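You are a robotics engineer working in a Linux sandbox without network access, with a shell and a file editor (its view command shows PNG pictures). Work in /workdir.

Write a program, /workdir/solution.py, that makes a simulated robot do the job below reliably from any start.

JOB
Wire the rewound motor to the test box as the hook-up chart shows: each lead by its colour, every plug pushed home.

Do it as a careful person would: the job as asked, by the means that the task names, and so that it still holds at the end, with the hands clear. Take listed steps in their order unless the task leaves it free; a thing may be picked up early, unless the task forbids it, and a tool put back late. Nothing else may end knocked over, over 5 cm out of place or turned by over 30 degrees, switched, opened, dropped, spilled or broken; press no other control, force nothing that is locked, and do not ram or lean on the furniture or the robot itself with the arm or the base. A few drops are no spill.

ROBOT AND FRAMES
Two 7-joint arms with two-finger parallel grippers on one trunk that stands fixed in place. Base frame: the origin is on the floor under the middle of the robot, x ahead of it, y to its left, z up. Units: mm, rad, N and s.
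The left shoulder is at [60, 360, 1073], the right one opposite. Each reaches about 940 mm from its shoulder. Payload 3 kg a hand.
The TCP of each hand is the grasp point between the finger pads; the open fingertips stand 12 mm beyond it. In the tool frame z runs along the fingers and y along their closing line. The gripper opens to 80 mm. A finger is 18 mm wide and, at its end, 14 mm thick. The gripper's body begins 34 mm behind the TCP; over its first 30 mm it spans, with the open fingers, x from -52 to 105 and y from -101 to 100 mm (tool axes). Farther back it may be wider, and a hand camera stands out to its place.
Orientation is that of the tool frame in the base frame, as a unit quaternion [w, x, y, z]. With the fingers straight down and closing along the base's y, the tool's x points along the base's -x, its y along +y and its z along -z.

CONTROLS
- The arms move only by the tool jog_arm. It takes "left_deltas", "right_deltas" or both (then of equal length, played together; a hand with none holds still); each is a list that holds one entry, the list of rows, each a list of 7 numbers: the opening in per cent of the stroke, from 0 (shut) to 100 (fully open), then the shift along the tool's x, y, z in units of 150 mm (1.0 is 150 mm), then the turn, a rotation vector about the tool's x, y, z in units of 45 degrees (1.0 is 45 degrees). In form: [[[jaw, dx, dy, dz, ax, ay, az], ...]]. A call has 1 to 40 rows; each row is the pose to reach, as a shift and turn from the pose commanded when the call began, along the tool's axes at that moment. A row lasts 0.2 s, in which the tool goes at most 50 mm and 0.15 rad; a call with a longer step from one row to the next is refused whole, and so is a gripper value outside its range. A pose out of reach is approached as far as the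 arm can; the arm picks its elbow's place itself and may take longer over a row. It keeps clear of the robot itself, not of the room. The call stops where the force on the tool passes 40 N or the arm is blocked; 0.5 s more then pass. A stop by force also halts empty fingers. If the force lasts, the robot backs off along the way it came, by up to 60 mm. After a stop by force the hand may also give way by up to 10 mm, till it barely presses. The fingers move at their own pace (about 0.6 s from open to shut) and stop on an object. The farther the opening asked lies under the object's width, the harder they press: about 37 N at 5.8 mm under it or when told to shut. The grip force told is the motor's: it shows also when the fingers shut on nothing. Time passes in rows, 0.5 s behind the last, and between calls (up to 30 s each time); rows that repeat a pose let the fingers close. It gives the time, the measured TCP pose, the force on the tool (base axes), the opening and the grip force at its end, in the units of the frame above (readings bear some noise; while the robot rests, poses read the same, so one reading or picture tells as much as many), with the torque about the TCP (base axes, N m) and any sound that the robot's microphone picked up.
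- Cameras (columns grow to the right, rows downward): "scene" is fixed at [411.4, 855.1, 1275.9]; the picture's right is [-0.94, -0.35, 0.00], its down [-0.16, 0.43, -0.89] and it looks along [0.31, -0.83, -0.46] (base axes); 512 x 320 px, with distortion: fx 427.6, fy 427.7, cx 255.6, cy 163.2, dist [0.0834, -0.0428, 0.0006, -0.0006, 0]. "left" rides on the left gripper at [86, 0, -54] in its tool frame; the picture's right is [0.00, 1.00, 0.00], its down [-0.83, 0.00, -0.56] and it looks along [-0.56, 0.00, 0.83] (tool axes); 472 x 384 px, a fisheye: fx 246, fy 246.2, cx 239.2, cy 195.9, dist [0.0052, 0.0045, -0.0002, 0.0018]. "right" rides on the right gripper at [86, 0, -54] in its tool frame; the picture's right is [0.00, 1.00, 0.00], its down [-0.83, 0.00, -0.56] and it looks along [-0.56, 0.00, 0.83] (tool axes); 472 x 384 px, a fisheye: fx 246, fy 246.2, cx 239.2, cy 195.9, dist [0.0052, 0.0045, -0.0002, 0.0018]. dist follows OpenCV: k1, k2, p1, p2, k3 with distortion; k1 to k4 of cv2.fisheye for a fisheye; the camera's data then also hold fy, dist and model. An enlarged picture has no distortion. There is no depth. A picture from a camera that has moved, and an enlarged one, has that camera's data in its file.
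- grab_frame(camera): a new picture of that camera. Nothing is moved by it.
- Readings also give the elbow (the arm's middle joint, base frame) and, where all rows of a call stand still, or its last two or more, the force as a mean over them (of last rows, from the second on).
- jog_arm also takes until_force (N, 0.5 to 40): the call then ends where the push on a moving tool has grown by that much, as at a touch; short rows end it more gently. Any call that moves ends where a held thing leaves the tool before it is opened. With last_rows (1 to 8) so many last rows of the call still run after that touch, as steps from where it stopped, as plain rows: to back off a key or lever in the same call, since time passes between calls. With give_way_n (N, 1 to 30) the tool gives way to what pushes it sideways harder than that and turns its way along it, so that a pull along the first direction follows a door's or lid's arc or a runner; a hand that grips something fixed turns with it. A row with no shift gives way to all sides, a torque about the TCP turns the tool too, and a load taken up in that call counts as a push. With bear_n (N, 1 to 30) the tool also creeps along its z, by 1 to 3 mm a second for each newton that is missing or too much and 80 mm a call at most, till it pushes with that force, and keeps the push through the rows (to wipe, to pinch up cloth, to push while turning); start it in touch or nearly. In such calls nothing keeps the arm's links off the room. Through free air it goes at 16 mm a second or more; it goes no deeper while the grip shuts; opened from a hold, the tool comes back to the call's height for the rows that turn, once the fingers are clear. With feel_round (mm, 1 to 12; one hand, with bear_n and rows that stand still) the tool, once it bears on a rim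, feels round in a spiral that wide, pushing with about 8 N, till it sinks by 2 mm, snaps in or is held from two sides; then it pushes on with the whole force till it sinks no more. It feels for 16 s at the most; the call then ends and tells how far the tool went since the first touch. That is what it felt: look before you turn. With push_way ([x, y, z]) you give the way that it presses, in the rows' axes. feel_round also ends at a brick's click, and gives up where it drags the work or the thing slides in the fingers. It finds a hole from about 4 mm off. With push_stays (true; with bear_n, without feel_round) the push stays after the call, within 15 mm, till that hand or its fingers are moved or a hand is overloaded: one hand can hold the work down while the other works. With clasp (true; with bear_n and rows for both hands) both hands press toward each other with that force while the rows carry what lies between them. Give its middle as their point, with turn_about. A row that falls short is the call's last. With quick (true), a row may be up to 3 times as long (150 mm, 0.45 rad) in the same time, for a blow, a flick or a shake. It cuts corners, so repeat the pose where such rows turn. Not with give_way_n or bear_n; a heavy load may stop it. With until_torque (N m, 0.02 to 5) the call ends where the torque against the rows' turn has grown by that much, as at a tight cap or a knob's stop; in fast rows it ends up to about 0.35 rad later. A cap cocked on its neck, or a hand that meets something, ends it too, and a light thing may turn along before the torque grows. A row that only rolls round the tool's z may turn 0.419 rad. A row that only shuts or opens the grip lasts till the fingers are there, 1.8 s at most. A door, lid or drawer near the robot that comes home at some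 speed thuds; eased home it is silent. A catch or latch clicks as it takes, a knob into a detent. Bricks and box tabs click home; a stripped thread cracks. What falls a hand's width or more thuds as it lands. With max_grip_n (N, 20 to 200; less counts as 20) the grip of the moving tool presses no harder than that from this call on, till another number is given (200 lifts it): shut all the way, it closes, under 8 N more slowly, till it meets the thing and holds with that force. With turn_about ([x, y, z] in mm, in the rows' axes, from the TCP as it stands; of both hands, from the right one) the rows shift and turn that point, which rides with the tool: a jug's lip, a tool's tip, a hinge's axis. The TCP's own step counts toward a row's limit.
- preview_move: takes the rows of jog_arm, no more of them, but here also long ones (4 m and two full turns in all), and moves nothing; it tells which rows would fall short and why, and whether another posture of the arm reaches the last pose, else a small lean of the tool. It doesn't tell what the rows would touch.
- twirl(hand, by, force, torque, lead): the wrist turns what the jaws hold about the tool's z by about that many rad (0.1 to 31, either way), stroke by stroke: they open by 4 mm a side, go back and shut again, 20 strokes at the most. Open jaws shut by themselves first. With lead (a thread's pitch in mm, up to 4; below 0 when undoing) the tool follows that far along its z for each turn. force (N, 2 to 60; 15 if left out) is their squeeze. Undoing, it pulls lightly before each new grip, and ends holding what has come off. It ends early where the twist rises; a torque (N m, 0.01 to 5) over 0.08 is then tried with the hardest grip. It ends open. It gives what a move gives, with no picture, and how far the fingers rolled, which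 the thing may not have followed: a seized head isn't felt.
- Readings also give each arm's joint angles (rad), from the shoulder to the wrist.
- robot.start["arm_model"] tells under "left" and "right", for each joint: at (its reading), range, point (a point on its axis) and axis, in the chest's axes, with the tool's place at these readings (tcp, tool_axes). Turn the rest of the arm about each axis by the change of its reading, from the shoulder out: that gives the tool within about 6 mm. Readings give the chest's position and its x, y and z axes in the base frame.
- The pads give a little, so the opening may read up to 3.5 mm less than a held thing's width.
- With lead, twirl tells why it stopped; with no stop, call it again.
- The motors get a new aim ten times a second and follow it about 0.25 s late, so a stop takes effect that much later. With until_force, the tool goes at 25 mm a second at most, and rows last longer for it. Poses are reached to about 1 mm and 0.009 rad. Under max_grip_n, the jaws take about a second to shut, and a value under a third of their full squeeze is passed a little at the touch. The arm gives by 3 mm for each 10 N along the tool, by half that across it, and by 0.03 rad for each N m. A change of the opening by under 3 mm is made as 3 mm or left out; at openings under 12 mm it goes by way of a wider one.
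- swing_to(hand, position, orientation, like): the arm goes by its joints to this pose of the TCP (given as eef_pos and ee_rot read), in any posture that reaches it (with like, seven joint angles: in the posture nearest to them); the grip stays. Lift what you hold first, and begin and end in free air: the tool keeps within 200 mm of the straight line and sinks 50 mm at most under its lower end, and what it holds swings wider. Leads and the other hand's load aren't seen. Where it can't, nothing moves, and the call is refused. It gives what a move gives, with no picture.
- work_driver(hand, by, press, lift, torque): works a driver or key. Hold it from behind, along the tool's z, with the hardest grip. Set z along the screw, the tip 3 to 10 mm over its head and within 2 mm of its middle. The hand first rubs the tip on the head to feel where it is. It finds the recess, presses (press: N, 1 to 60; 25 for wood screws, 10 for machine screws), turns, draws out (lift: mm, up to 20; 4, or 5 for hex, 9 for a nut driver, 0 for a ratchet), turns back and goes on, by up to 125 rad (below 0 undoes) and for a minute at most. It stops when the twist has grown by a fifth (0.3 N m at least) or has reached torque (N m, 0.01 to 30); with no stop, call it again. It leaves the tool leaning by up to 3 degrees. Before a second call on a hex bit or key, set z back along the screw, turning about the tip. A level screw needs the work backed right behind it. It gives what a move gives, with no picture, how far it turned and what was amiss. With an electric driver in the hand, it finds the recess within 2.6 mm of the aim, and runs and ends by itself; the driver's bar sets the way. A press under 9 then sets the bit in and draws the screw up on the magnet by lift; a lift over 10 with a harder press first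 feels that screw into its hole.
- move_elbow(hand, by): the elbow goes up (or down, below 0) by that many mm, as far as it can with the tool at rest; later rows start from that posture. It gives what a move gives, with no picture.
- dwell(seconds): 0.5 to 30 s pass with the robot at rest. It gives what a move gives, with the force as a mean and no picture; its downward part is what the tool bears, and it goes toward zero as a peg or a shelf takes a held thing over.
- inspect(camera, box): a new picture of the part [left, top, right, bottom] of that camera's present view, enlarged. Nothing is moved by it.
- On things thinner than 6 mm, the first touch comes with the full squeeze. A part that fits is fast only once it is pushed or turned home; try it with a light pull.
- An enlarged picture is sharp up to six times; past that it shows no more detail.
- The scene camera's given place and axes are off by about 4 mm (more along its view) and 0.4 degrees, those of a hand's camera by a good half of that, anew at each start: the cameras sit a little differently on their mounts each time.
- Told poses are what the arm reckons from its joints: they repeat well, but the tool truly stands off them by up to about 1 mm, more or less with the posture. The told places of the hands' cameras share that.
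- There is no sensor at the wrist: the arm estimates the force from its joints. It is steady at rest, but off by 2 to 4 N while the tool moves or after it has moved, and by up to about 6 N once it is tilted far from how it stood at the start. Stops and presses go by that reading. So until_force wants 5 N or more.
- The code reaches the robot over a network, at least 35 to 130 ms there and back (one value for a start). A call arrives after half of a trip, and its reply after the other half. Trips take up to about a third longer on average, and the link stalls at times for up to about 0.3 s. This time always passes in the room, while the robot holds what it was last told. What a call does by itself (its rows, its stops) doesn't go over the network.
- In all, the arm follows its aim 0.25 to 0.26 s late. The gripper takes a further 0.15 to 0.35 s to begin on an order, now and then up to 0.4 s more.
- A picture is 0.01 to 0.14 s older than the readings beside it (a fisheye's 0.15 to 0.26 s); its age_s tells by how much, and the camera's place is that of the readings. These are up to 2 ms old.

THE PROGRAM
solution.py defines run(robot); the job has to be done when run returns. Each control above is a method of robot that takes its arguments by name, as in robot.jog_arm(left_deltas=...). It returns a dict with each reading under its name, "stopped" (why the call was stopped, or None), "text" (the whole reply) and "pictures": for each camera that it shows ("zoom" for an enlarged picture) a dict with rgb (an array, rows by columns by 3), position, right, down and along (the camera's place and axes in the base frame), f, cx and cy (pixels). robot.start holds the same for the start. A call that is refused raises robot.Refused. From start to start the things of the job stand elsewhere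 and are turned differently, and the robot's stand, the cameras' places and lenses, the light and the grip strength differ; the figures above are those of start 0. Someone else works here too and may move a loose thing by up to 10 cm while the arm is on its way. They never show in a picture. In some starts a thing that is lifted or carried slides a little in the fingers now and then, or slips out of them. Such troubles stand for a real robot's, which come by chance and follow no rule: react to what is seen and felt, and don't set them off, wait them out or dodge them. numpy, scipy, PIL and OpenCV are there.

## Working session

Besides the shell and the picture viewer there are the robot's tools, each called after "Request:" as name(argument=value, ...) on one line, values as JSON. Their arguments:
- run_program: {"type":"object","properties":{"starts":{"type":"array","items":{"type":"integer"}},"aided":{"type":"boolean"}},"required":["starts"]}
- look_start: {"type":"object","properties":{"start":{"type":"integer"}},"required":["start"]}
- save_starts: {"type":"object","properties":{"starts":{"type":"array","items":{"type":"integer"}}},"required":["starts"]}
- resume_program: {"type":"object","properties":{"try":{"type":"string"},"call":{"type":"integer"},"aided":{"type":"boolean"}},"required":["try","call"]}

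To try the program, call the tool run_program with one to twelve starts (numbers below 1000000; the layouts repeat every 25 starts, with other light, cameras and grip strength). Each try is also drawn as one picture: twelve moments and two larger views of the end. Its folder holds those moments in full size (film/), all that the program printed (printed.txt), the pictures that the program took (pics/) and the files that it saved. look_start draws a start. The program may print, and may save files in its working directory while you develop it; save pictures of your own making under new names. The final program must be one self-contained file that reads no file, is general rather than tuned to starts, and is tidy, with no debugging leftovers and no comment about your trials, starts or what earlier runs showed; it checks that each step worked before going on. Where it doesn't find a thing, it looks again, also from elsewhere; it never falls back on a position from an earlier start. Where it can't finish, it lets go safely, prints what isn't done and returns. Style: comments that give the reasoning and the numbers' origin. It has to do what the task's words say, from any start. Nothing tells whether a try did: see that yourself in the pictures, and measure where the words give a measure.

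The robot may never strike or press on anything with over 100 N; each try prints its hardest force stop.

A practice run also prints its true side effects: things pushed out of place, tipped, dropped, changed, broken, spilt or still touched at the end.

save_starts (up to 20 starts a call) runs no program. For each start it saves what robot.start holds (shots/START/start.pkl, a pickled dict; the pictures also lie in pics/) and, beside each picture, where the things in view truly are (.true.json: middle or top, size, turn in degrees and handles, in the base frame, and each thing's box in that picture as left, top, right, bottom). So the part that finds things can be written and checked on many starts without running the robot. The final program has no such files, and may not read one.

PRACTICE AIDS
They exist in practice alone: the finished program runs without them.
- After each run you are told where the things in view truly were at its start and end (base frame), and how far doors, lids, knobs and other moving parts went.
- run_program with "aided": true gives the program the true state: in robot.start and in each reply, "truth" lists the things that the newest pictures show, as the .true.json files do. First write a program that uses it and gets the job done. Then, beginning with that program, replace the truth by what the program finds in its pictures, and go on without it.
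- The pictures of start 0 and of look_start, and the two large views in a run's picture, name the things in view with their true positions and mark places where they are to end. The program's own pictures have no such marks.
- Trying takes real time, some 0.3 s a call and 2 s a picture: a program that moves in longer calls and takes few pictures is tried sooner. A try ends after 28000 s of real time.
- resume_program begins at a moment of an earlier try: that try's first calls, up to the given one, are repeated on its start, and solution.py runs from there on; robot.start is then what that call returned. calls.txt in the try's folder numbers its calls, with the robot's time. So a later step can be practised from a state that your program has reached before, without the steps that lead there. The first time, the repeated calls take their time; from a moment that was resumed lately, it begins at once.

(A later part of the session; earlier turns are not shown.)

```bash
cd /workdir; ls; ls dev dev/src runs | head -120; wc -l dev/src/*.py
```

```text
dev
pics
runs
shots
solution.py
start0
dev:
base.py
build.py
cam.py
dv.py
e1.py
e2.py
e3.py
e4.py
e5.py
e6.py
f_job_old.py
kin.py
lg.sh
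lib.py
m1.png
m2.png
m3.png
mont.py
show.py
spy.py
src
src_v1
t1.py
t10.py
t2.py
t3.py
t4.py
t5.py
t6.py
t7.py
t8.py
t9.py

dev/src:
a_geo.py
b_arm.py
c_bench.py
d_plugs.py
e_fine.py
f_grips.py
g_insert.py
h_job.py

runs:
002_start1
003_start0
004_start0
005_start0
006_start0
007_start0
008_start0
009_start0
010_start0
011_start0
012_start0
013_start25
013_start26
013_start27
013_start28
013_start29
013_start30
013_start31
013_start32
013_start33
013_start34
013_start35
013_start36
014_start0
015_start0
016_start0
017_start0
017_start1
018_start0
019_start0
020_start0
021_start0
022_start0
023_start0
024_start0
025_start0
026_start0
026_start3
  200 dev/src/a_geo.py
  188 dev/src/b_arm.py
  129 dev/src/c_bench.py
  119 dev/src/d_plugs.py
   83 dev/src/e_fine.py
   55 dev/src/f_grips.py
  161 dev/src/g_insert.py
  243 dev/src/h_job.py
 1178 total
```

```bash
cd /workdir/dev; cat src/a_geo.py src/b_arm.py
```

```text
import cv2
import numpy as np
from scipy import ndimage
from scipy.spatial.transform import Rotation
import pickle, time  #DBG
np.set_printoptions(precision=2, suppress=True, linewidth=200)  #DBG

X, Y, Z = np.eye(3)


# ---------------------------------------------------------------- geometry

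def norm(v):
    return np.linalg.norm(v, axis=-1)


def unit(v):
    v = np.asarray(v, float)
    return v / (norm(v)[..., None] + 1e-12)


def level(v):
    """The horizontal part of a vector."""
    return np.asarray(v, float) * (1, 1, 0)


def heading(degrees):
    a = np.radians(degrees)
    return np.stack([np.cos(a), np.sin(a), np.zeros_like(a)], -1)


def turn(axis, degrees):
    return Rotation.from_rotvec(unit(axis) * np.radians(degrees)).as_matrix()


def rotvec(R):
    return Rotation.from_matrix(R).as_rotvec()


def frame(z, x):
    """The tool frame whose fingers point along z, with the camera on the side of x."""
    z = unit(z)
    x = unit(x - z * (x @ z))
    return np.column_stack([x, np.cross(z, x), z])


def ramp(value, zero, one):
    return np.clip((value - zero) / (one - zero), 0, 1)


# ---------------------------------------------------------------- the hand's shape (tool frame)

CAMERA = np.array([86.0, 0, -54])
CAMERA_AXES = np.array([[0, 1, 0], [-0.83, 0, -0.56], [-0.56, 0, 0.83]])     # right, down, along
FINGERTIP = 12.5


def block(x, y, z):
    """Points on the surface of a box, 11 mm apart at most, so that no plug slips between them."""
    lines = [np.linspace(a, b, int(np.ceil(abs(b - a) / 11)) + 1) for a, b in (x, y, z)]
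    points = np.stack(np.meshgrid(*lines, indexing="ij"), -1)
    shell = np.ones(points.shape[:3], bool)
    shell[1:-1, 1:-1, 1:-1] = False
    return points[shell]


FINGER = block((-9, 9), (0, 14), (-34, FINGERTIP))
FINGER[:, 1] *= 1 + 0.8 * ramp(FINGER[:, 2], 0, -25)        # 14 mm thick at its end, 25 at its root
RIGID_PARTS = [block((-21, 21), (-101, 101), (-56, -34)),                       # palm
               block((-30, 30), (-101, 101), (-105, -67)),                      # body
               block((-42, 42), (-42, 42), (-160, -116)),                       # wrist
               block((-52, -28), (-18, 18), (-80, -44)),                        # the camera's counterweight
               block((30, 75), (-5, 5), (-88, -78)),                            # its bracket
               CAMERA + block((-14, 14), (-10, 12), (-23, 0)) @ CAMERA_AXES]    # the camera


def hand_parts(opening):
    """The two fingers, then the rest of the hand."""
    finger = FINGER + (0, opening / 2, 0)
    return [finger, finger * (1, -1, 1), *RIGID_PARTS]


# ---------------------------------------------------------------- pictures

# In the plane of log red/green and log blue/green, where grey lies at the origin:
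WOOD = (0.25, -0.29)
# Direction in degrees, and the strength of a pixel that is half lead and half background.
HUES = {"red": (-6, 0.45), "yellow": (-83, 0.58), "green": (-143, 0.28), "blue": (129, 0.24)}


class View:
    """A picture of a hand camera (fisheye) or an enlarged part of it (pinhole)."""

    def __init__(self, pic, p, R, width):
        self.p, self.R, self.width = p, R, width        # how its hand stood
        self.pic = pic  #DBG
        self.rgb = np.ascontiguousarray(pic["rgb"])
        self.eye = np.array(pic["position"], float)
        # The axes are told with few digits; the nearest true rotation is better than they are.
        u, _, vt = np.linalg.svd(np.array([pic["right"], pic["down"], pic["along"]], float))
        self.axes = u @ vt
        self.focal = np.array([pic["f"], pic.get("fy", pic["f"])])
        self.centre = np.array([pic["cx"], pic["cy"]])
        self.fisheye = pic["dist"] if pic.get("model") == "fisheye" else None
        self.tones, self.maps, self.bench = None, {}, None

    def project(self, points):
        c = (np.asarray(points, float) - self.eye) @ self.axes.T
        if self.fisheye is None:
            scale = 1 / np.maximum(c[..., 2], 1e-3)
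        else:
            r = norm(c[..., :2]) + 1e-9
            t = np.arctan2(r, c[..., 2])
            scale = t * np.polyval([*self.fisheye[::-1], 1], t * t) / r
        return c[..., :2] * scale[..., None] * self.focal + self.centre

    def ray(self, pixel):
        a = (np.asarray(pixel, float) - self.centre) / self.focal
        if self.fisheye is None:
            return unit(np.concatenate([a, np.ones_like(a[..., :1])], -1)) @ self.axes
        t = r = norm(a)[..., None] + 1e-9
        for _ in range(5):
            t = r / np.polyval([*self.fisheye[::-1], 1], t * t)
        return np.concatenate([np.sin(t) * a / r, np.cos(t)], -1) @ self.axes

    def on_plane(self, pixel, z):
        d = self.ray(pixel)
        return self.eye + d * (z - self.eye[2]) / np.minimum(d[..., 2:], -1e-3)

    def sample(self, image, points):
        """Values of an image of this view at points in space; 0 outside it."""
        return sample(image, self.project(points))

    def colours(self):
        """Log brightness and chroma (log red/green, log blue/green), freed of exposure and colour cast."""
        if self.tones is None:
            c = np.log(cv2.GaussianBlur(self.rgb.astype(np.float32), (0, 0), 0.7) + 8)
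            light, chroma = c.mean(-1), c[..., [0, 2]] - c[..., [1]]
            # The bench's wood fills most of a picture that looks down, and serves as the reference.
            some, wood = chroma[::4, ::4].reshape(-1, 2), np.array(WOOD)
            for reach in (0.25, 0.15, 0.1):
                near = some[norm(some - wood) < reach]
                wood = np.median(near, 0) if len(near) else wood
            # Brightness is taken against the wood close by, since the arm casts shadows.
            weight = (norm(chroma - wood) < 0.1).astype(np.float32) + 1e-4
            around = cv2.blur(light * weight, (91, 91)) / cv2.blur(weight, (91, 91))
            self.tones = np.dstack([light - around, chroma - wood + WOOD]).astype(np.float32)
        return self.tones

    def likeness(self, colour):
        """For each pixel, from 0 to 1, how well it fits a lead of this colour (or the wood)."""
        if colour not in self.maps:
            light, a, b = np.moveaxis(self.colours(), -1, 0)
            if colour in HUES:
                (cos, sin, _), half = heading(HUES[colour][0]), HUES[colour][1]
                fit = ramp(a * cos + b * sin - np.abs(b * cos - a * sin), half - 0.12, half + 0.12)
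            elif colour == "wood":
                fit = ramp(np.hypot(a - WOOD[0], b - WOOD[1]), 0.25, 0.15)
            else:
                shade = ramp(light, 0.15, -0.1) if colour == "black" else ramp(light, 0.12, 0.36)
                # Along the edge of a blue thing, blue and brown mix to grey.
                fit = ramp(np.hypot(a, b), 0.29, 0.17) * shade * (1 - cv2.dilate(self.likeness("blue"), np.ones((7, 7))))
                fit = fit * self.outside(self.bench.solids, 7)       # the boxes and the motor are grey too
            own = [self.p + part @ self.R.T for part in hand_parts(self.width)[:3]]
            self.maps[colour] = (fit * self.outside(own, 9)).astype(np.float32)
        return self.maps[colour]

    def softened(self, colour, distance):
        """The likeness blurred by about 1 mm at that distance, so that a fit has one top and no plateau."""
        key = colour, max(round(0.9 * self.focal[0] / distance), 1)
        if key not in self.maps:
            self.maps[key] = cv2.GaussianBlur(self.likeness(colour), (0, 0), key[1] - 0.3)
        return self.maps[key]

    def outside(self, solids, margin):
        """1 outside the outlines of convex solids, each given as points."""
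        mask = np.ones(self.rgb.shape[:2], np.uint8)
        for points in solids:
            points = points[unit(points - self.eye) @ self.axes[2] > 0.2]
            if len(points) > 2:
                cv2.fillConvexPoly(mask, cv2.convexHull(self.project(points).astype(np.int32)), 0)
        return cv2.erode(mask, np.ones((margin, margin)))


def sample(image, pixels):
    flat = pixels.reshape(-1, 2).astype(np.float32)
    # cv2.remap takes maps of under 32768 columns, so the list is folded.
    folded = np.resize(flat, (len(flat) // 4096 + 1, min(len(flat), 4096), 2))
    out = cv2.remap(image, folded, None, cv2.INTER_LINEAR)
    return out.reshape(-1, *image.shape[2:])[:len(flat)].reshape(pixels.shape[:-1] + image.shape[2:])


def grid(x0, x1, y0, y1, z, step):
    """Points of a horizontal plane, indexed [x, y]."""
    gx, gy = np.meshgrid(np.arange(x0, x1, step), np.arange(y0, y1, step), indexing="ij")
    return np.stack([gx, gy, np.full(gx.shape, float(z))], -1)


def log(*a):  #DBG
    print(*[round(x, 2) if isinstance(x, (float, np.floating)) else x for x in a], flush=True)  #DBG


# ---------------------------------------------------------------- the arms

class Trouble(Exception):
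    """A step did not work; the job looks afresh and goes on from what it sees."""


class Kinematics:
    """Forward and inverse kinematics of one arm, from the model that the robot gives."""

    def __init__(self, start, side):
        model, chest = start["arm_model"][side], np.array(start["chest position"])
        self.zero, self.limits = np.array(model["at"]), np.array(model["range"])
        self.points, self.axes = np.array(model["point"]) + chest, unit(model["axis"])
        self.tcp, self.R = np.array(model["tcp"]) + chest, np.array(model["tool_axes"]).T
        self.shoulder = self.points[1]
        self.cross = [np.cross(np.eye(3), a) for a in self.axes]

    def forward(self, q):
        """TCP, tool frame, and each joint's point and axis, for a list of postures."""
        R, t = np.tile(np.eye(3), (len(q), 1, 1)), np.zeros((len(q), 3))
        points, axes = [], []
        for i, K in enumerate(self.cross):
            points.append(R @ self.points[i] + t)
            axes.append(R @ self.axes[i])
            a = (q[:, i] - self.zero[i])[:, None, None]
            R = R @ (np.eye(3) + np.sin(a) * K + (1 - np.cos(a)) * (K @ K))
            t = points[-1] - R @ self.points[i]
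        return R @ self.tcp + t, R @ self.R, np.stack(points, 1), np.stack(axes, 1)

    def inverse(self, p, R, seeds, rounds=50):
        """Damped least squares from each seed; gives the postures and which of them get there."""
        q = np.array(seeds, float)
        for _ in range(rounds):
            at, Rt, points, axes = self.forward(q)
            miss = np.hstack([(p - at) / 300, rotvec(R @ Rt.transpose(0, 2, 1))])
            Jt = np.concatenate([np.cross(axes, at[:, None] - points) / 300, axes], 2)
            step = (Jt @ np.linalg.solve(Jt.transpose(0, 2, 1) @ Jt + 2e-3 * np.eye(6), miss[..., None]))[..., 0]
            step *= np.minimum(1, 0.4 / (np.abs(step).max(1, keepdims=True) + 1e-9))
            q = np.clip(q + step, self.limits[:, 0] + 0.06, self.limits[:, 1] - 0.06)
        return q, norm(miss) < 1e-3


class Hand:
    """One arm with its gripper and camera."""

    def __init__(self, robot, side):
        self.robot, self.side = robot, side
        self.sign = 1 if side == "left" else -1
        self.kin = Kinematics(robot.start, side)
        self.read(robot.start)
        # Rows count from the commanded pose. The measured one scatters round it by 0.5 mm,
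        # too much for a pin's hole, so the commanded pose is kept here.
        self.aim, self.aim_R, self.jaw = self.p, self.R, min(self.width, 80.0)
        self.bench = None

    def read(self, reply):
        w, x, y, z = reply[self.side + "_ee_rot"]
        self.p, self.R = np.array(reply[self.side + "_eef_pos"]), Rotation.from_quat([x, y, z, w]).as_matrix()
        self.q = np.array(reply[self.side + "_joint angles"])
        self.force = np.array(reply[self.side + "_force"])
        self.width = reply[self.side + "_grip_width"]
        self.stopped, self.text = reply["stopped"], reply["text"]
        self.time = reply["time_s"]  #DBG
        for line in self.text.split("\n"):  #DBG
            if line.startswith("heard"): log("   ", line)  #DBG
        if self.stopped:  #DBG
            log("   stopped", self.side, self.p, self.stopped, self.force)  #DBG

    def rows(self, poses, jaw=None, pressing=False, **options):
        """One jog_arm call through poses (TCP, frame) given in the base frame."""
        if jaw is not None:
            self.jaw = jaw
        rows = [[self.jaw / 0.8, *(self.aim_R.T @ (p - self.aim) / 150), *(rotvec(self.aim_R.T @ R) / (np.pi / 4))]
                for p, R in poses]
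        self.read(self.robot.jog_arm(**{self.side + "_deltas": [np.array(rows).tolist()]}, **options))
        self.aim, self.aim_R = poses[-1]
        astray = norm(self.p - self.aim) > 1.5 or norm(rotvec(self.R.T @ self.aim_R)) > 0.015
        if self.stopped or (astray and not pressing):
            self.aim, self.aim_R = self.p, self.R

    def line(self, p=None, R=None, step=30.0, hold=0, **options):
        """A straight move in rows of `step` mm and 0.12 rad at most; tells if it ran to its end."""
        p = self.aim if p is None else np.asarray(p, float)
        R = self.aim_R if R is None else R
        p0, R0, w = self.aim, self.aim_R, rotvec(self.aim_R.T @ R)
        n = int(max(1, np.ceil(norm(p - p0) / step), np.ceil(norm(w) / 0.12)))
        poses = [(p0 + (p - p0) * s, R0 @ Rotation.from_rotvec(w * s).as_matrix()) for s in np.arange(1, n + 1) / n]
        poses += poses[-1:] * hold
        for i in range(0, len(poses), 40):
            self.rows(poses[i:i + 40], **options)
            if self.stopped:
                return False
        return True

    def grip(self, jaw):
        """Opens or shuts the fingers to `jaw` mm; the call lasts till they are there."""
        self.line(jaw=jaw, hold=2, pressing=True)

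    def swing(self, p, R, q):
        """A move by the joints, to the posture nearest to q; tells if the robot found a way."""
        x, y, z, w = Rotation.from_matrix(R).as_quat().tolist()
        try:
            self.read(self.robot.swing_to(hand=self.side, position=p.tolist(), orientation=[w, x, y, z], like=q.tolist()))
        except self.robot.Refused as refusal:  #DBG
            log("   swing refused", refusal, p, q, self.q)  #DBG
            return False  #DBG
        except self.robot.Refused:
            return False
        self.aim, self.aim_R = self.p, self.R
        if self.stopped:
            raise Trouble(f"the {self.side} arm was stopped on its way")
        return True

    def posture(self, p, R, spare=10):
        """Easy joint angles for a pose, with `spare` mm of reach left; None if there are none."""
        out = p - self.kin.shoulder
        if norm(out) > 945:
            return None
        # Both arms count their first joint inward. The elbow may swing aside, the wrist may be flipped.
        inward = -self.sign * np.arctan2(out[1], out[0])
        seeds = [self.q] + [(inward + swivel, 0.7, -swivel, 1.5, flip, 0.8, roll) for roll in (-3, -1.4, 0, 1.6)
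                            for flip, swivel in ((0, 0), (0.7, 0.8), (-0.7, -0.8), (-1.1, 0.3), (-2.1, 0.4), (2.1, -0.4))]
        q, ok = self.kin.inverse(p + spare * unit(out), R, seeds)
        q, ok = self.kin.inverse(p, R, q[ok], 12) if ok.any() else (q, ok)
        if not ok.any():
            return None
        q = q[ok]
        joints = self.kin.forward(q)[2]
        links = np.stack([joints[:, 3], (joints[:, 3] + joints[:, 5]) / 2, joints[:, 5], joints[:, 6]], 1)
        free = (self.bench.clearance(links).min(1) > 55) & (links[..., 2].min(1) > self.bench.table + 55)
        room = np.minimum(q - self.kin.limits[:, 0], self.kin.limits[:, 1] - q).min(1)
        cost = 0.25 * norm(q - self.q) + np.abs(q[:, 2]) + 0.8 * np.abs(q[:, 4]) + 2 * ramp(room, 0.25, 0)
        return q[free][cost[free].argmin()] if free.any() else None

    def travel(self, p, R, over):
        """Goes up till the hand is `over` mm above the table, across, and down to the pose."""
        def lifted(point, R):
            drop = (np.vstack(hand_parts(self.jaw)) @ R[2]).min()
            return level(point) + Z * max(point[2], self.bench.table + over - drop)

        start = lifted(self.aim, self.aim_R)
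        if start[2] > self.aim[2] + 3 and not self.line(start):
            raise Trouble("the hand was stopped as it rose")
        for end in np.linspace(lifted(p, R), p, 4):
            goal = self.posture(end, R, spare=0)
            if goal is not None:
                break
        else:
            raise Trouble("no posture reaches the place")
        # Left to itself the arm runs into its joints' stops in a large turn, and one long swing
        # strays too far. So the joints' way is cut into pieces, each put back on the straight line.
        start, first = self.p, self.q
        n = int(np.ceil(np.abs(goal - first).max() / 0.9))
        for s in np.arange(1, n) / n:
            q = first[None] + s * (goal - first)
            R_between = self.kin.forward(q)[1][0]
            q = self.kin.inverse(lifted(start + s * (end - start), R_between), R_between, q)[0]
            at, R_between = self.kin.forward(q)[:2]
            self.swing(at[0], R_between[0], q[0])
        if not self.swing(end, R, goal):
            self.line(end, R)
        if norm(end - p) > 1 and not self.stopped:
            self.line(p, R)
        if self.stopped or norm(self.p - p) > 8 or norm(rotvec(self.R.T @ R)) > 0.15:
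            raise Trouble(f"the {self.side} hand did not get there")

    def look(self, box=None):
        """A picture from the hand's camera, or an enlarged one of the part `box` of it."""
        if box is None:
            pic = self.robot.grab_frame(camera=self.side)["pictures"][self.side]
        else:
            pic = self.robot.inspect(camera=self.side, box=[int(v) for v in box])["pictures"]["zoom"]
        view = View(pic, self.p, self.R, self.width)
        view.bench = self.bench
        Hand.count = getattr(Hand, "count", 0) + 1  #DBG
        log("   picture", Hand.count, self.side, "t", self.time)  #DBG
        pickle.dump(dict(pic=pic, p=self.p, R=self.R, width=self.width, side=self.side, bench=self.bench and (self.bench.origin, self.bench.R, self.bench.plugged)), open(f"v{Hand.count:03d}.pkl", "wb"))  #DBG
        return view

    def zoom(self, points, margin):
        """An enlarged picture of the smallest square that holds the points, plus `margin` pixels."""
        c = ((np.reshape(points, (-1, 3)) - self.p) @ self.R - CAMERA) @ CAMERA_AXES.T
        uv = unit(c[:, :2]) * np.arctan2(norm(c[:, :2]), c[:, 2])[:, None] * 246 + (239, 196)
        half = np.clip(np.ptp(uv, axis=0).max() / 2 + margin, 39, 150)      # sharp up to six times
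        middle = np.clip((uv.max(0) + uv.min(0)) / 2, half, np.array([472, 384]) - half)
        return self.look((*(middle - half), *(middle + half)))
```

```bash
cd /workdir/dev; cat src/c_bench.py src/d_plugs.py src/e_fine.py
```

```text
# ---------------------------------------------------------------- the bench

PITCH, ROW_GAP = 40.0, 115.0        # between sockets, and between the two rows of six
SOCKET_RADIUS = 7.0                 # the dark collar round each hole
BOX_HEIGHT = 40.0
TEST, MOTOR = 0, 1                  # the near row and the far row
# Sockets in the bench's own axes, [row, column]; columns count from the robot's left.
SOCKETS = np.array([[[ROW_GAP * row, PITCH * (2.5 - column), 0] for column in range(6)] for row in (TEST, MOTOR)])


def brightness(rgb):
    """Log brightness: its differences do not depend on the exposure."""
    return np.log(rgb.astype(np.float32).mean(-1) + 8)


def find_sockets(view, z):
    """Finds the grid of twelve dark discs near height z. Gives its origin, its yaw and how well it fits."""
    plane = grid(450, 950, -400, 300, z, 1.0)
    image = view.sample(brightness(view.rgb), plane)
    r = norm(np.mgrid[-12:13, -12:13].T)
    disc = np.clip(r - SOCKET_RADIUS + 0.5, 0, 1).astype(np.float32)
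    match = np.pad(cv2.matchTemplate(image, disc, cv2.TM_CCOEFF_NORMED), 12)
    slack = cv2.dilate(match, np.ones((3, 3)))
    best = (-1,)
    for yaw in range(-12, 13, 2):
        for scale in np.arange(0.86, 1.15, 0.02):       # the grid looks larger if it is higher than z
            offsets = np.rint(scale * SOCKETS.reshape(-1, 3) @ turn(Z, yaw).T)[:, :2].astype(int)
            total = sum(np.roll(slack, -o, (0, 1)) for o in offsets) / 12
            if total.max() > best[0]:
                best = total.max(), offsets + np.unravel_index(total.argmax(), total.shape)
    seen, fits = [], []
    for i, j in np.clip(best[1], 4, np.array(match.shape) - 5):
        patch = match[i - 4:i + 5, j - 4:j + 5]
        peak = np.maximum(patch - 0.8 * patch.max(), 1e-6)
        seen.append(plane[i, j] + [*(np.array(ndimage.center_of_mass(peak)) - 4), 0])
        fits.append(patch.max())
    # As complex numbers, seen = origin + factor * model; the factor holds both yaw and scale.
    model, seen = (np.reshape(a, (-1, 3)) @ (1, 1j, 0) for a in (SOCKETS, seen))
    factor, origin = np.linalg.lstsq(np.column_stack([model, np.ones(12)]), seen, rcond=None)[0]
    log("grid", best[0], min(fits), abs(factor), np.abs(origin + factor * model - seen).max())  #DBG
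    origin = view.eye + (np.array([origin.real, origin.imag, z]) - view.eye) / abs(factor)
    return origin, np.degrees(np.angle(factor)), min(fits)


def box_distance(points, low, high):
    d = np.maximum(np.subtract(low, points), np.subtract(points, high))
    return norm(np.maximum(d, 0)) + np.minimum(d.max(-1), 0)


class Bench:
    """Where the fixed things are, and which sockets hold a plug."""

    # Corners in the bench's axes (origin: the middle of the test row, on the box's top).
    BOXES = [((ROW_GAP * row - 38, -128, -40), (ROW_GAP * row + 30, 128, 0)) for row in (TEST, MOTOR)]
    TABS = [((ROW_GAP * row - 18, -148, -40), (ROW_GAP * row + 10, 148, -35)) for row in (TEST, MOTOR)]
    # The motor is bolted down behind its terminal box, its thin wires run in between.
    MOTOR_PARTS = [((210, -260, -40), (310, -140, -20)), ((208, -240, -40), (312, -155, 80)),
                   ((250, -300, -40), (270, -155, 35)), ((140, -170, -40), (270, -10, 0))]

    def __init__(self, origin, yaw):
        self.origin, self.R = origin, turn(Z, yaw)
        self.table = origin[2] - BOX_HEIGHT
        self.plugged, self.leads = np.zeros((2, 6), bool), {}
        self.map = grid(*(origin[0] + np.array([-260, 460])), *(origin[1] + np.array([-700, 700])), self.table, 4.0)
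        self.chart = np.full(self.map.shape[:2], 999, np.float32)       # distance to the chart's foot
        self.solids = [origin + block(*zip(low, high)) @ self.R.T for low, high in self.BOXES + self.TABS + self.MOTOR_PARTS[:3]]

    def socket(self, row, column):
        return self.origin + self.R @ SOCKETS[row, column]

    def local(self, points):
        return (points - self.origin) @ self.R

    def cell(self, image, points):
        """Values of an image laid out like self.map, under points."""
        ij = np.clip((points[..., :2] - self.map[0, 0, :2]) / 4.0, 0, np.array(image.shape) - 1)
        return sample(image, ij[..., ::-1])

    def floor(self, points):
        """Height of the table or the box under points."""
        flat = level(self.local(points)) - 10 * Z
        on_box = np.min([box_distance(flat, *box) for box in self.BOXES], 0) < 0
        return self.table + BOX_HEIGHT * on_box

    def to_seated(self, points, skip=None):
        """Distance from points to the nearest plug that sits in a socket; it stands 40 mm high."""
        b, d = self.local(points), 999.0
        for row, column in np.argwhere(self.plugged):
            if (row, column) != skip:
                off = b - SOCKETS[row, column]
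                d = np.minimum(d, np.hypot(norm(off[..., :2]), np.maximum(off[..., 2] - 40, 0)) - 6)
        return d

    def clearance(self, points, skip=None):
        """Distance from points to the nearest fixed thing above the table, or to a seated plug."""
        d = np.min([box_distance(self.local(points), *box) for box in self.BOXES + self.TABS + self.MOTOR_PARTS], 0)
        # The chart leans back by more than one in five.
        chart = self.cell(self.chart, points - 0.2 * (points[..., 2:] - self.table) * X)
        return np.minimum(np.minimum(d, chart), self.to_seated(points, skip))

    def note_leads(self, views):
        """Brings the map of where each lead lies up to date, as far as the pictures reach."""
        points = self.map + 4 * Z
        shown = np.min([view.sample(np.ones(view.rgb.shape[:2], np.float32), points) for view in views], 0) > 0.99
        for colour in (*HUES, "black", "white"):
            there = np.min([view.sample(cv2.dilate(view.likeness(colour), np.ones((3, 3))), points) for view in views], 0) > 0.6
            self.leads[colour] = np.where(shown, there, self.leads.get(colour, False))

    def free_room(self, points, colour):
        """Distance from points on the table to the leads of other colours."""
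        taken = np.any([there for other, there in self.leads.items() if other != colour], 0)
        return self.cell(4 * ndimage.distance_transform_edt(~taken).astype(np.float32), points)

    def find_chart(self, views):
        """Marks the large white thing behind the boxes, and all that lies behind it, as taken."""
        taken = np.zeros(self.chart.shape, np.uint8)
        for view in views:
            white = (self.local(self.map)[..., 0] > ROW_GAP + 30) & (view.sample(view.likeness("white"), self.map) > 0.5)
            # Closing fills the print in, opening takes the white lead out.
            white = ndimage.binary_opening(ndimage.binary_closing(white, np.ones((3, 3))), np.ones((6, 6)))
            labels, count = ndimage.label(white)
            for label in range(1, count + 1):
                if (labels == label).sum() > 300:
                    taken[labels == label] = 1
        if taken.any():
            cv2.fillConvexPoly(taken, cv2.convexHull(cv2.findNonZero(taken)), 1)
            self.chart = 4 * ndimage.distance_transform_edt(np.maximum.accumulate(taken, 0) == 0).astype(np.float32) - 6


# ---------------------------------------------------------------- finding loose plugs

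# A plug, measured from the tip of its pin: pin to 16 mm (4 thick), body to 46 mm (12 thick),
# tail to 56 mm (7 to 5.5 thick). A 4 mm cable, 300 mm long, follows.
PIN, BODY_END, TAIL_END = 16.0, 46.0, 56.0
BODY_MIDDLE, BODY_RADIUS = 31.0, 6.0


def probes(*groups):
    """Rows of (along, across, weight); the weight of a group is shared among its points."""
    return np.array([(s, w, weight / len(along) / len(across))
                     for weight, along, across in groups for s in along for w in across])


# The lead's colour is looked for where the weight is positive, and must be absent elsewhere.
PLUG_PROBES = probes((0.7, (18, 22, 26, 31, 36, 40, 44), (-4.3, 0, 4.3)), (0.15, (48, 51, 54), (-1.5, 1.5)),
                     (0.15, (59, 63, 67), (0,)), (-0.5, (18, 24, 31, 38, 44), (-8, 8)), (-0.2, (49, 53), (-5.3, 5.3)),
                     (-0.25, (7, 10, 13), (-4.3, 4.3)), (-0.15, (-4, -8, -12), (0,)))


class Plug:
    def __init__(self, colour, middle, axis, score):
        self.colour, self.middle, self.axis, self.score = colour, middle, axis, score     # axis: toward the tip

    def at(self, s):
        """The point of the axis s mm behind the tip."""
        return self.middle + self.axis * (BODY_MIDDLE - s)

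    def __repr__(self):  #DBG
        return f"<{self.colour} {self.middle.round(1)} yaw {np.degrees(np.arctan2(self.axis[1], self.axis[0])):.0f} dip {np.degrees(np.arcsin(-self.axis[2])):.0f} s {self.score:.2f}>"  #DBG


def plug_score(view, colour, middles, axes):
    """How well plugs at these poses fit a picture; 1 at best."""
    across = unit(np.cross(axes, middles - view.eye))
    s, w, weight = PLUG_PROBES.T
    points = middles[:, None] + axes[:, None] * (BODY_MIDDLE - s)[:, None] + across[:, None] * w[:, None]
    return view.sample(view.softened(colour, norm(middles[0] - view.eye)), points) @ weight


def climb(score, start, spread, rounds=14, count=120):
    """Seeks the highest score near `start`, by random tries whose scatter shrinks round the best."""
    rng = np.random.default_rng(0)
    best, spread = np.array(start, float), np.array(spread, float)
    cover = np.diag(spread ** 2)
    for _ in range(rounds):
        tries = rng.multivariate_normal(best, cover, count, method="cholesky")
        tries[0] = best
        top = tries[np.argsort(-score(tries))[:count // 8]]
        cover = 0.4 * cover + 0.6 * (top - best).T @ (top - best) / len(top)
        best = top[:len(top) // 2].mean(0)
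    return best, float(score(best[None])[0])


def pointing(yaw, dip):
    return heading(yaw) * np.cos(np.radians(dip))[..., None] - Z * np.sin(np.radians(dip))[..., None]


def fit_plug(bench, views, colour, middle, axis, spread=3.0):
    """The pose of a loose plug near a guess, from pictures taken at different places."""
    def score(t):
        middles, axes = t[:, :3], pointing(t[:, 3], t[:, 4])
        fit = np.mean([plug_score(view, colour, middles, axes) for view in views], 0)
        # It can't sink into what it lies on, and it most likely lies flat on it.
        lift = middles[:, 2] - bench.floor(middles) - BODY_RADIUS
        sunk = np.maximum(15 * np.abs(axes[:, 2]) - lift - 3, 0)
        return fit - 0.02 * sunk - 0.04 * np.tanh(np.abs(lift) / 8) - 0.04 * np.tanh(np.abs(t[:, 4]) / 15)

    guess = (*middle, np.degrees(np.arctan2(axis[1], axis[0])), np.degrees(np.arcsin(-axis[2])))
    t, best = climb(score, guess, (spread, spread, spread, 6, 6))
    rest = bench.floor(t[:3]) + BODY_RADIUS
    if abs(t[2] - rest) < 6 and abs(t[4]) < 12:         # within the pictures' doubt of lying flat
        way = t[:3] - np.mean([view.eye for view in views], 0)
        t = np.array([*(t[:3] + way * (rest - t[2]) / way[2]), t[3], 0])
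    return Plug(colour, t[:3], pointing(t[3], t[4]), best)


def find_plugs(bench, views, colour):
    """All loose plugs of a colour that both pictures show, the clearest first."""
    up, yaw, dip, shift = (a.ravel() for a in np.meshgrid(
        np.arange(0, 70, 8.0), np.arange(0, 360, 12.0), (0.0, 25.0, 50.0), (-6.0, 0.0, 6.0)))
    axes, guesses = pointing(yaw, dip), []
    for view in views:
        # Plug bodies are the spots where the colour fills a disc too wide for a cable.
        plane = grid(*(bench.origin[0] + np.array([-220, 400])), view.eye[1] - 380, view.eye[1] + 380, bench.table + 6, 2.0)
        seen = view.sample(view.likeness(colour), plane)
        spot = cv2.GaussianBlur(seen, (0, 0), 2) - cv2.GaussianBlur(seen, (0, 0), 7)
        peaks = np.argwhere((spot == cv2.dilate(spot, np.ones((7, 7)))) & (spot > 0.25))
        for i, j in sorted(peaks.tolist(), key=lambda ij: -spot[ij[0], ij[1]])[:30]:
            # The spot gives a ray; the height on it and the plug's direction are tried out.
            way = view.eye - plane[i, j]
            middles = plane[i, j] + way * (up / way[2])[:, None] + axes * shift[:, None]
            fit = np.mean([plug_score(v, colour, middles, axes) for v in views], 0) - 0.001 * dip
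            fit -= bench.to_seated(middles) < 14
            for k in {fit.argmax(), (fit - dip - up).argmax()}:         # the best of all, and the best on the table
                guesses.append((fit[k], middles[k], axes[k]))
    tried, plugs = [], []
    for fit, middle, axis in sorted(guesses, key=lambda g: -g[0]):
        if fit > 0.3 and len(tried) < 8 and all(norm(middle - p.middle) + 20 * norm(axis - p.axis) > 11 for p in tried):
            tried.append(fit_plug(bench, views, colour, middle, axis))
    for plug in sorted(tried, key=lambda p: -p.score):
        if plug.score > 0.55 and bench.to_seated(plug.middle) > 10 and all(norm(plug.middle - p.middle) > 13 for p in plugs):
            plugs.append(plug)
    return plugs


def refit_plug(view, plug):
    """The plug's place and heading anew from one close picture; its height and dip are kept."""
    yaw, dip = np.degrees(np.arctan2(plug.axis[1], plug.axis[0])), np.degrees(np.arcsin(-plug.axis[2]))

    def score(t):
        middles = plug.middle + level(t)
        return plug_score(view, plug.colour, middles, pointing(yaw + t[:, 2], np.full(len(t), dip)))

    tries = np.stack(np.meshgrid(np.arange(-15, 16, 3.0), np.arange(-15, 16, 3.0), np.arange(-20, 21, 10.0)), -1).reshape(-1, 3)
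    t, best = climb(score, tries[score(tries).argmax()], (2, 2, 5))
    return Plug(plug.colour, plug.middle + level(t), pointing(yaw + t[2], dip), best)


# ---------------------------------------------------------------- measuring close up

def slopes(view, blur):
    """How sharply the colour changes along the picture's rows and along its columns."""
    c = cv2.GaussianBlur(np.sqrt(view.rgb.astype(np.float32)), (0, 0), blur)
    # The root keeps one glaring edge from outvoting many faint ones.
    return [np.sqrt(blur * norm(cv2.Sobel(c, -1, dx, 1 - dx)) + 0.3) for dx in (1, 0)]


def outline(eye_along, eye_off):
    """Points (along, across, toward the eye) on a plug's sides and on its ends, as seen from an eye."""
    sides = [(s, side * r, r * r / eye_off) for side in (-1, 1) for s, r in
             [(s, 1.9) for s in np.arange(3, 15.0)] + [(s, 5.95) for s in np.arange(18, 45, 2.0)]
             + [(s, np.interp(s, (BODY_END, TAIL_END), (3.5, 2.75))) for s in np.arange(47, 56, 2.0)]]
    ends = []
    # Each end is chamfered: of its two rims, the one that looks farthest out makes the outline.
    for way, rims, across in ((-1, ((0, 0.9), (1.2, 1.6), (2.2, 1.9)), np.linspace(-0.7, 0.7, 5)),
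                              (-1, ((PIN, 5.0), (PIN + 1, 6.0)), np.outer((-1, 1), np.linspace(2.7, 4.7, 6)).ravel()),
                              (1, ((BODY_END, 5.0), (BODY_END - 1, 6.0)), np.outer((-1, 1), np.linspace(3.9, 4.8, 5)).ravel()),
                              (1, ((TAIL_END, 2.75),), (-2.5, -2.3, 2.3, 2.5))):
        for w in across:
            choices = [(s, w, m * np.sqrt(r * r - w * w)) for s, r in rims for m in (-1, 1)]
            ends.append(max(choices, key=lambda c: way * (c[0] - eye_along) / (eye_off - c[2])))
    return np.array(sides), np.array(ends)


def measure_held(view, tip, axis, doubt=1.0):
    """Fits the outline of the plug in the fingers. Tip and axis are in the tool frame, as guess and as result."""
    eye = (view.eye - view.p) @ view.R
    toward = unit((eye - tip) - axis * ((eye - tip) @ axis))
    across = np.cross(axis, toward)
    parts = outline((tip - eye) @ axis, (eye - tip) @ toward)
    # Unknowns: the shift (3), two tilts, and the width, which varies as the faceted body is rolled.
    spread = np.array([2.5 * doubt, 2.0, 2.0, 1.0 * doubt, 1.0, 0.015])

    def pose(t):
        middle = tip - 36 * axis + t[:, :1] * axis + t[:, 1:2] * across + t[:, 2:3] * toward
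        return middle, unit(axis + np.radians(t[:, 3:4]) * toward + np.radians(t[:, 4:5]) * across)

    def edges(t, images):
        middle, a = pose(t)
        w = unit(np.cross(a, toward))
        total = 0
        for part, image in zip(parts, images):
            radial = part[:, 1:2] * w[:, None] + part[:, 2:3] * np.cross(w, a)[:, None]
            points = middle[:, None] + (36 - part[:, :1]) * a[:, None] + radial * (1 + t[:, None, 5:])
            total = total + view.sample(image, view.p + points @ view.R.T).mean(1)
        return total - np.log1p((t / spread) ** 2) @ (0.05, 0.05, 0.05, 0.2, 0.05, 0.1)

    pixel = norm(eye - tip) / view.focal[0]
    coarse, fine = slopes(view, 0.45 / pixel), slopes(view, 1.5)
    shifts = np.array([(a, b, 0, c, 0, 0) for a in np.linspace(-3, 3, 25) for b in np.linspace(-2.5, 2.5, 21)
                       for c in (-2, 0, 2)]) * spread
    starts = shifts[np.argsort(-edges(shifts, coarse))[:12:3]]
    found = [climb(lambda t: edges(t, coarse), t, spread * 0.5, 8)[0] for t in starts]
    t, fit = max((climb(lambda t: edges(t, fine), t, spread * 0.25, 30) for t in found), key=lambda f: f[1])
    middle, a = pose(t[None])
    log("   held", t, "fit", fit, "base", float(fine[0].mean() + fine[1].mean()), "tip", middle[0] + 36 * a[0])  #DBG
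    return middle[0] + 36 * a[0], a[0], fit - fine[0].mean() - fine[1].mean()


def measure_socket(views, guess):
    """The middle of the dark collar near `guess`, and how clear its edge is."""
    rim = heading(np.arange(0, 360, 6.0))

    def contrast(centres, images, gap):
        total = 0
        for view, image in zip(views, images):
            at = view.project(centres[:, None] + SOCKET_RADIUS * rim)
            along = np.roll(at, 1, 1) - np.roll(at, -1, 1)
            out = unit(along[..., ::-1] * (1, -1))
            out *= np.sign(np.sum(out * (at - at.mean(1, keepdims=True)), -1, keepdims=True))
            total = total + np.tanh((sample(image, at + gap * out) - sample(image, at - gap * out)) / 40).mean(1)
        return total / len(views)

    grey = [view.rgb.astype(np.float32).mean(-1) for view in views]
    coarse, fine = ([cv2.GaussianBlur(g, (0, 0), blur) for g in grey] for blur in (4.0, 1.5))
    steps = np.arange(-8, 8.1, 1.0)
    centres = guess + np.stack(np.meshgrid(steps, steps, steps), -1).reshape(-1, 3)
    centre = climb(lambda c: contrast(c, coarse, 4.0), centres[contrast(centres, coarse, 6.0).argmax()], (1, 1, 1), 10)[0]
    return climb(lambda c: contrast(c, fine, 1.0), centre, (0.3, 0.3, 0.3))
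```

```bash
cd /workdir/dev; cat src/f_grips.py src/g_insert.py
```

```text
# ---------------------------------------------------------------- ways to hold a plug

DOWN = frame(-Z, -X)


class Grip:
    """A way to hold a plug: `angle` from the fingers' direction to the plug's, toward the camera."""

    def __init__(self, angle, reach, skew=0, play=14):
        self.angle, self.axis = angle, turn(Y, angle) @ Z
        self.reach = reach      # from the pin's tip to the TCP
        self.skew = skew        # a plug that lies askew between the fingers turns straight as they shut
        self.opening = (12 + 18 * abs(np.sin(np.radians(skew)))) / np.cos(np.radians(skew)) + play
        self.cost = abs(skew) / 25 + (14 - play) / 10

    def variants(self, most):
        return [Grip(self.angle, self.reach, skew, play) for skew in range(-most, most + 1, 15) for play in (14, 9)]

    def pose(self, plug, floor):
        """Where the hand takes the plug: as deep between the pads as the floor under the fingertips allows."""
        axes = frame(turn(Z, self.skew) @ plug.axis, Z)
        R, up = axes @ frame(self.axis, -Z).T, axes[:, 0]
        p = plug.at(self.reach) + 3 * up
        sunk = floor + 1.0 - hand_points(p, R, self.opening)[:2 * len(FINGER), 2].min()
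        return p + up * max(sunk, 0) / up[2], R

    def __repr__(self):  #DBG
        return f"<grip {self.angle} skew {self.skew} open {self.opening:.0f}>"  #DBG


LEANING, SQUARE, STEEP = Grip(44, 40.0), Grip(-90, 37.0), Grip(33, 39.0)
ANY_GRIPS = [Grip(sign * angle, 33.0) for angle in (90, 65, 115, 45, 135) for sign in (-1, 1)]


def upright(axis, lean):
    """The tool frame in which a plug along `axis` (tool frame) points down, the hand leaning toward `lean`."""
    return frame(-Z, -lean) @ frame(axis, Z).T


def hand_points(p, R, opening):
    return p + np.vstack(hand_parts(opening)) @ R.T


def fits(bench, p, R, opening, margin, skip=None):
    """Whether the hand has room there; only its fingers may come down to the table."""
    points, n = hand_points(p, R, opening), 2 * len(FINGER)
    room = bench.clearance(points, skip)
    return room[n:].min() > margin and room[:n].min() > 0 and points[n:, 2].min() > bench.table + 4


def on_body(hand):
    """Whether the fingers are shut on a plug's body: 12 mm, less what the pads give."""
    return 9.5 < hand.width < 12.4


# ---------------------------------------------------------------- from the fingers into a socket

# A pin finds its hole from 0.8 mm off. The pictures leave twice as much doubt along the view as across it.
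POKES = sorted(((1.15 * (deep + side % 2 / 2), 1.0 * side) for deep in range(-5, 6) for side in range(-2, 3)),
               key=lambda spot: np.hypot(spot[0], 2 * spot[1]))[:21]
GIVE = 0.62         # mm that the outstretched arm yields for each newton


class Plugging:
    """A hand that holds a plug, and the socket that the plug belongs in."""

    def __init__(self, hand, row, col, lean, tip, axis):
        self.hand, self.bench = hand, hand.bench
        self.row, self.col, self.socket = row, col, hand.bench.socket(row, col)
        self.lean, self.side = lean, np.cross(Z, lean)
        self.tip, self.axis = tip, axis         # of the plug, in the tool frame
        self.hole = self.socket

    def pin(self):
        return self.hand.p + self.hand.R @ self.tip

    def depth(self):
        return self.hole[2] - self.pin()[2]

    def rel(self, p):  #DBG
        return np.array([p @ self.lean, p @ self.side, p[2]])  #DBG

    def see_plug(self, doubt):
        hand = self.hand
        if not on_body(hand):
            raise Trouble("the plug has slipped in the fingers")
        view = hand.zoom(hand.p + np.array([self.tip + 6 * self.axis, self.tip - 60 * self.axis]) @ hand.R.T, 12)
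        self.tip, self.axis, _ = measure_held(view, self.tip, self.axis, doubt)

    def free(self, at, R, margin):
        return fits(self.bench, at - R @ self.tip, R, 12, margin) and self.bench.clearance(at) > 6

    def glide(self, target, R):
        """Brings the pin to the target, on the lowest level way that is free."""
        hand = self.hand
        start = hand.aim + hand.aim_R @ self.tip
        way = level(start) + np.linspace(0, 1, 12)[:, None] * level(target - start)
        for z in target[2] + np.array([0, 20, 40, 60]):
            if all(self.free(at + z * Z, R, 3) for at in way):
                break
        for at in (way[0] + z * Z, way[-1] + z * Z, target):
            p = at - R @ self.tip
            if norm(p - hand.aim) > 0.1 and not hand.line(p, R, hold=2 * (norm(at - target) < 0.1)):
                raise Trouble("the hand was stopped on its way to the socket")

    def locate_hole(self):
        """Finds the hole as the camera that sees the plug sees it, so that the camera's own errors cancel."""
        hand = self.hand
        self.see_plug(1.5)
        R = upright(self.axis, self.lean)
        # Under a square grip the plug itself hides the hole from lower down.
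        over = self.socket + (14 if self.row == MOTOR else 28) * Z
        aside = self.side * np.sign(self.side @ (hand.p - self.socket))
        places = [at for at in (over + 30 * aside, over - 30 * aside) if self.row == MOTOR and self.free(at, R, 2)][:1]
        views = []
        for at in places + [over]:
            self.glide(at, R)
            views.append(hand.zoom(self.socket, 39))
        hole, clear = measure_socket(views, self.socket)
        self.see_plug(0.6)
        self.rest_force = hand.force
        # A touch on the collar tells at what height the pin meets the box.
        beside = level(hole + 5.5 * aside) - R @ self.tip
        hand.line(beside + (self.socket[2] + 8) * Z)
        if hand.line(beside + (self.socket[2] - 9) * Z, step=1, until_force=6):
            raise Trouble("the pin did not meet the box")
        top = self.pin()[2]
        ray = hole - views[-1].eye
        single = hole + ray * (top - hole[2]) / ray[2]
        self.hole = level(hole) + top * Z if len(views) == 2 else single
        self.stereo, self.single = hole, single  #DBG
        log("   hole", self.rel(hole - self.socket), "single", self.rel(single - self.socket), "clear", clear, "tilt", self.rel(R @ self.axis))  #DBG
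        hand.line(level(hand.aim) + (hand.p[2] + 4) * Z, R)

    def find_hole(self):
        hand, R = self.hand, self.hand.aim_R
        for k, (deep, side) in enumerate(POKES):
            spot = self.hole + deep * self.lean + side * self.side - R @ self.tip
            hand.rows([(level(hand.aim) + (spot[2] + 4) * Z, R)] + [(spot + h * Z, R) for h in (4, 3, 2, 1, 0, -1, -2.5, -4, -6)], pressing=True)
            if hand.stopped:
                break
            if self.depth() > 2.0:
                log("   poke", k, deep, side, self.rel(self.pin() - self.hole), self.rel(hand.force - self.rest_force))  #DBG
                # The pin slides in freely for about 9 mm.
                hand.line(spot - 10 * Z, step=1.5, pressing=True)
                return
            if k < 3: log("    miss", self.rel(self.pin() - self.hole))  #DBG
        raise Trouble("the pin did not find the hole")

    def steepen(self):
        """Turns the hand up round the plug, which the hole keeps upright: else the camera would meet the test box."""
        hand = self.hand
        angle = np.degrees(np.arctan2(self.axis[0], self.axis[2])) - STEEP.angle
        if angle > 2:
            pin = self.pin()
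            pads = hand.p + hand.R @ ((self.tip - 34 * self.axis) * (1, 0, 1))
            turns = [turn(self.side, -a) for a in np.linspace(0, angle, 5)[1:]]
            hand.rows([(pads + T @ (hand.aim - pads), T @ hand.aim_R) for T in turns], pressing=True)
            self.tip, self.axis = (pin - hand.p) @ hand.R, STEEP.axis

    def press(self, stages):
        """Pushes with each (force, sway) in turn, till the plug snaps home. Below 0 the force pulls."""
        hand = self.hand
        # Pushed up, the arm yields outward too, by a fifth as much; the push leans against that.
        way = 0.2 * unit(level(hand.kin.shoulder - hand.p)) - Z
        for force, sway in stages:
            move = GIVE * (force - (hand.force - self.rest_force)[2]) * way
            places = [hand.aim + move * s for s in np.linspace(0.2, 1, 5)]
            # A pin that stands a little aslant jams. Swayed to and fro it passes through upright, and goes on.
            places += [places[-1] + sway * (np.sin(a) * self.lean + 0.3 * np.sin(2 * a) * self.side)
                       for a in np.linspace(0, 2 * np.pi, 17)[1:] if sway]
            hand.rows([(p, hand.aim_R) for p in places], pressing=True)
            log("   press", force, sway, self.rel(self.pin() - self.hole), self.rel(hand.force - self.rest_force), hand.width)  #DBG
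            if "snap" in hand.text:
                return True
            if hand.stopped or self.depth() > PIN + 4:
                break
        return False

    def let_go(self, opening=20):
        hand = self.hand
        hand.aim = hand.p
        hand.line(hold=1, pressing=True)
        hand.grip(opening)

    def press_on_shoulder(self):
        """For a fit that is tighter than the pads hold: they take the tail and bear on the body's rear face."""
        hand = self.hand
        self.let_go()
        R = hand.aim_R
        low = np.array([9.0, 0, FINGERTIP]) if self.row == MOTOR else np.array([-9.0, 0, self.tip[2]])
        stem = level(hand.p + hand.R @ (self.tip * (1, 0, 1))) + self.hole[2] * Z
        hand.line(stem + (BODY_END + 1) * Z - R @ low, hold=1)
        hand.grip(7)
        if hand.line(hand.aim - (PIN + 4) * Z, step=1, until_force=6):
            return False
        hand.grip(0)
        self.tip = low + (-BODY_END * Z) @ R
        return self.press([(16, 3), (20, 6), (24, 8), (28, 4), (32, 4), (32, 8)])

    def run(self):
        hand = self.hand
        self.locate_hole()
        self.find_hole()
        if self.row == MOTOR:
            self.steepen()
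        home = self.press([(14, 0), (18, 0), (20, 1), (22, 2), (24, 3), (26, 4), (26, 5)])
        log("   DATA", hand.side, self.row, "stereo", self.rel(self.pin() - self.stereo), "single", self.rel(self.pin() - self.single))  #DBG
        self.last_pose = hand.p + max(self.depth() - PIN, 0) * Z, hand.aim_R
        if not (home or self.press_on_shoulder()):
            raise Trouble("the plug did not snap home")
        self.bench.plugged[self.row, self.col] = True
        self.let_go()
        hand.line(hand.aim - 45 * hand.aim_R[:, 2])
```

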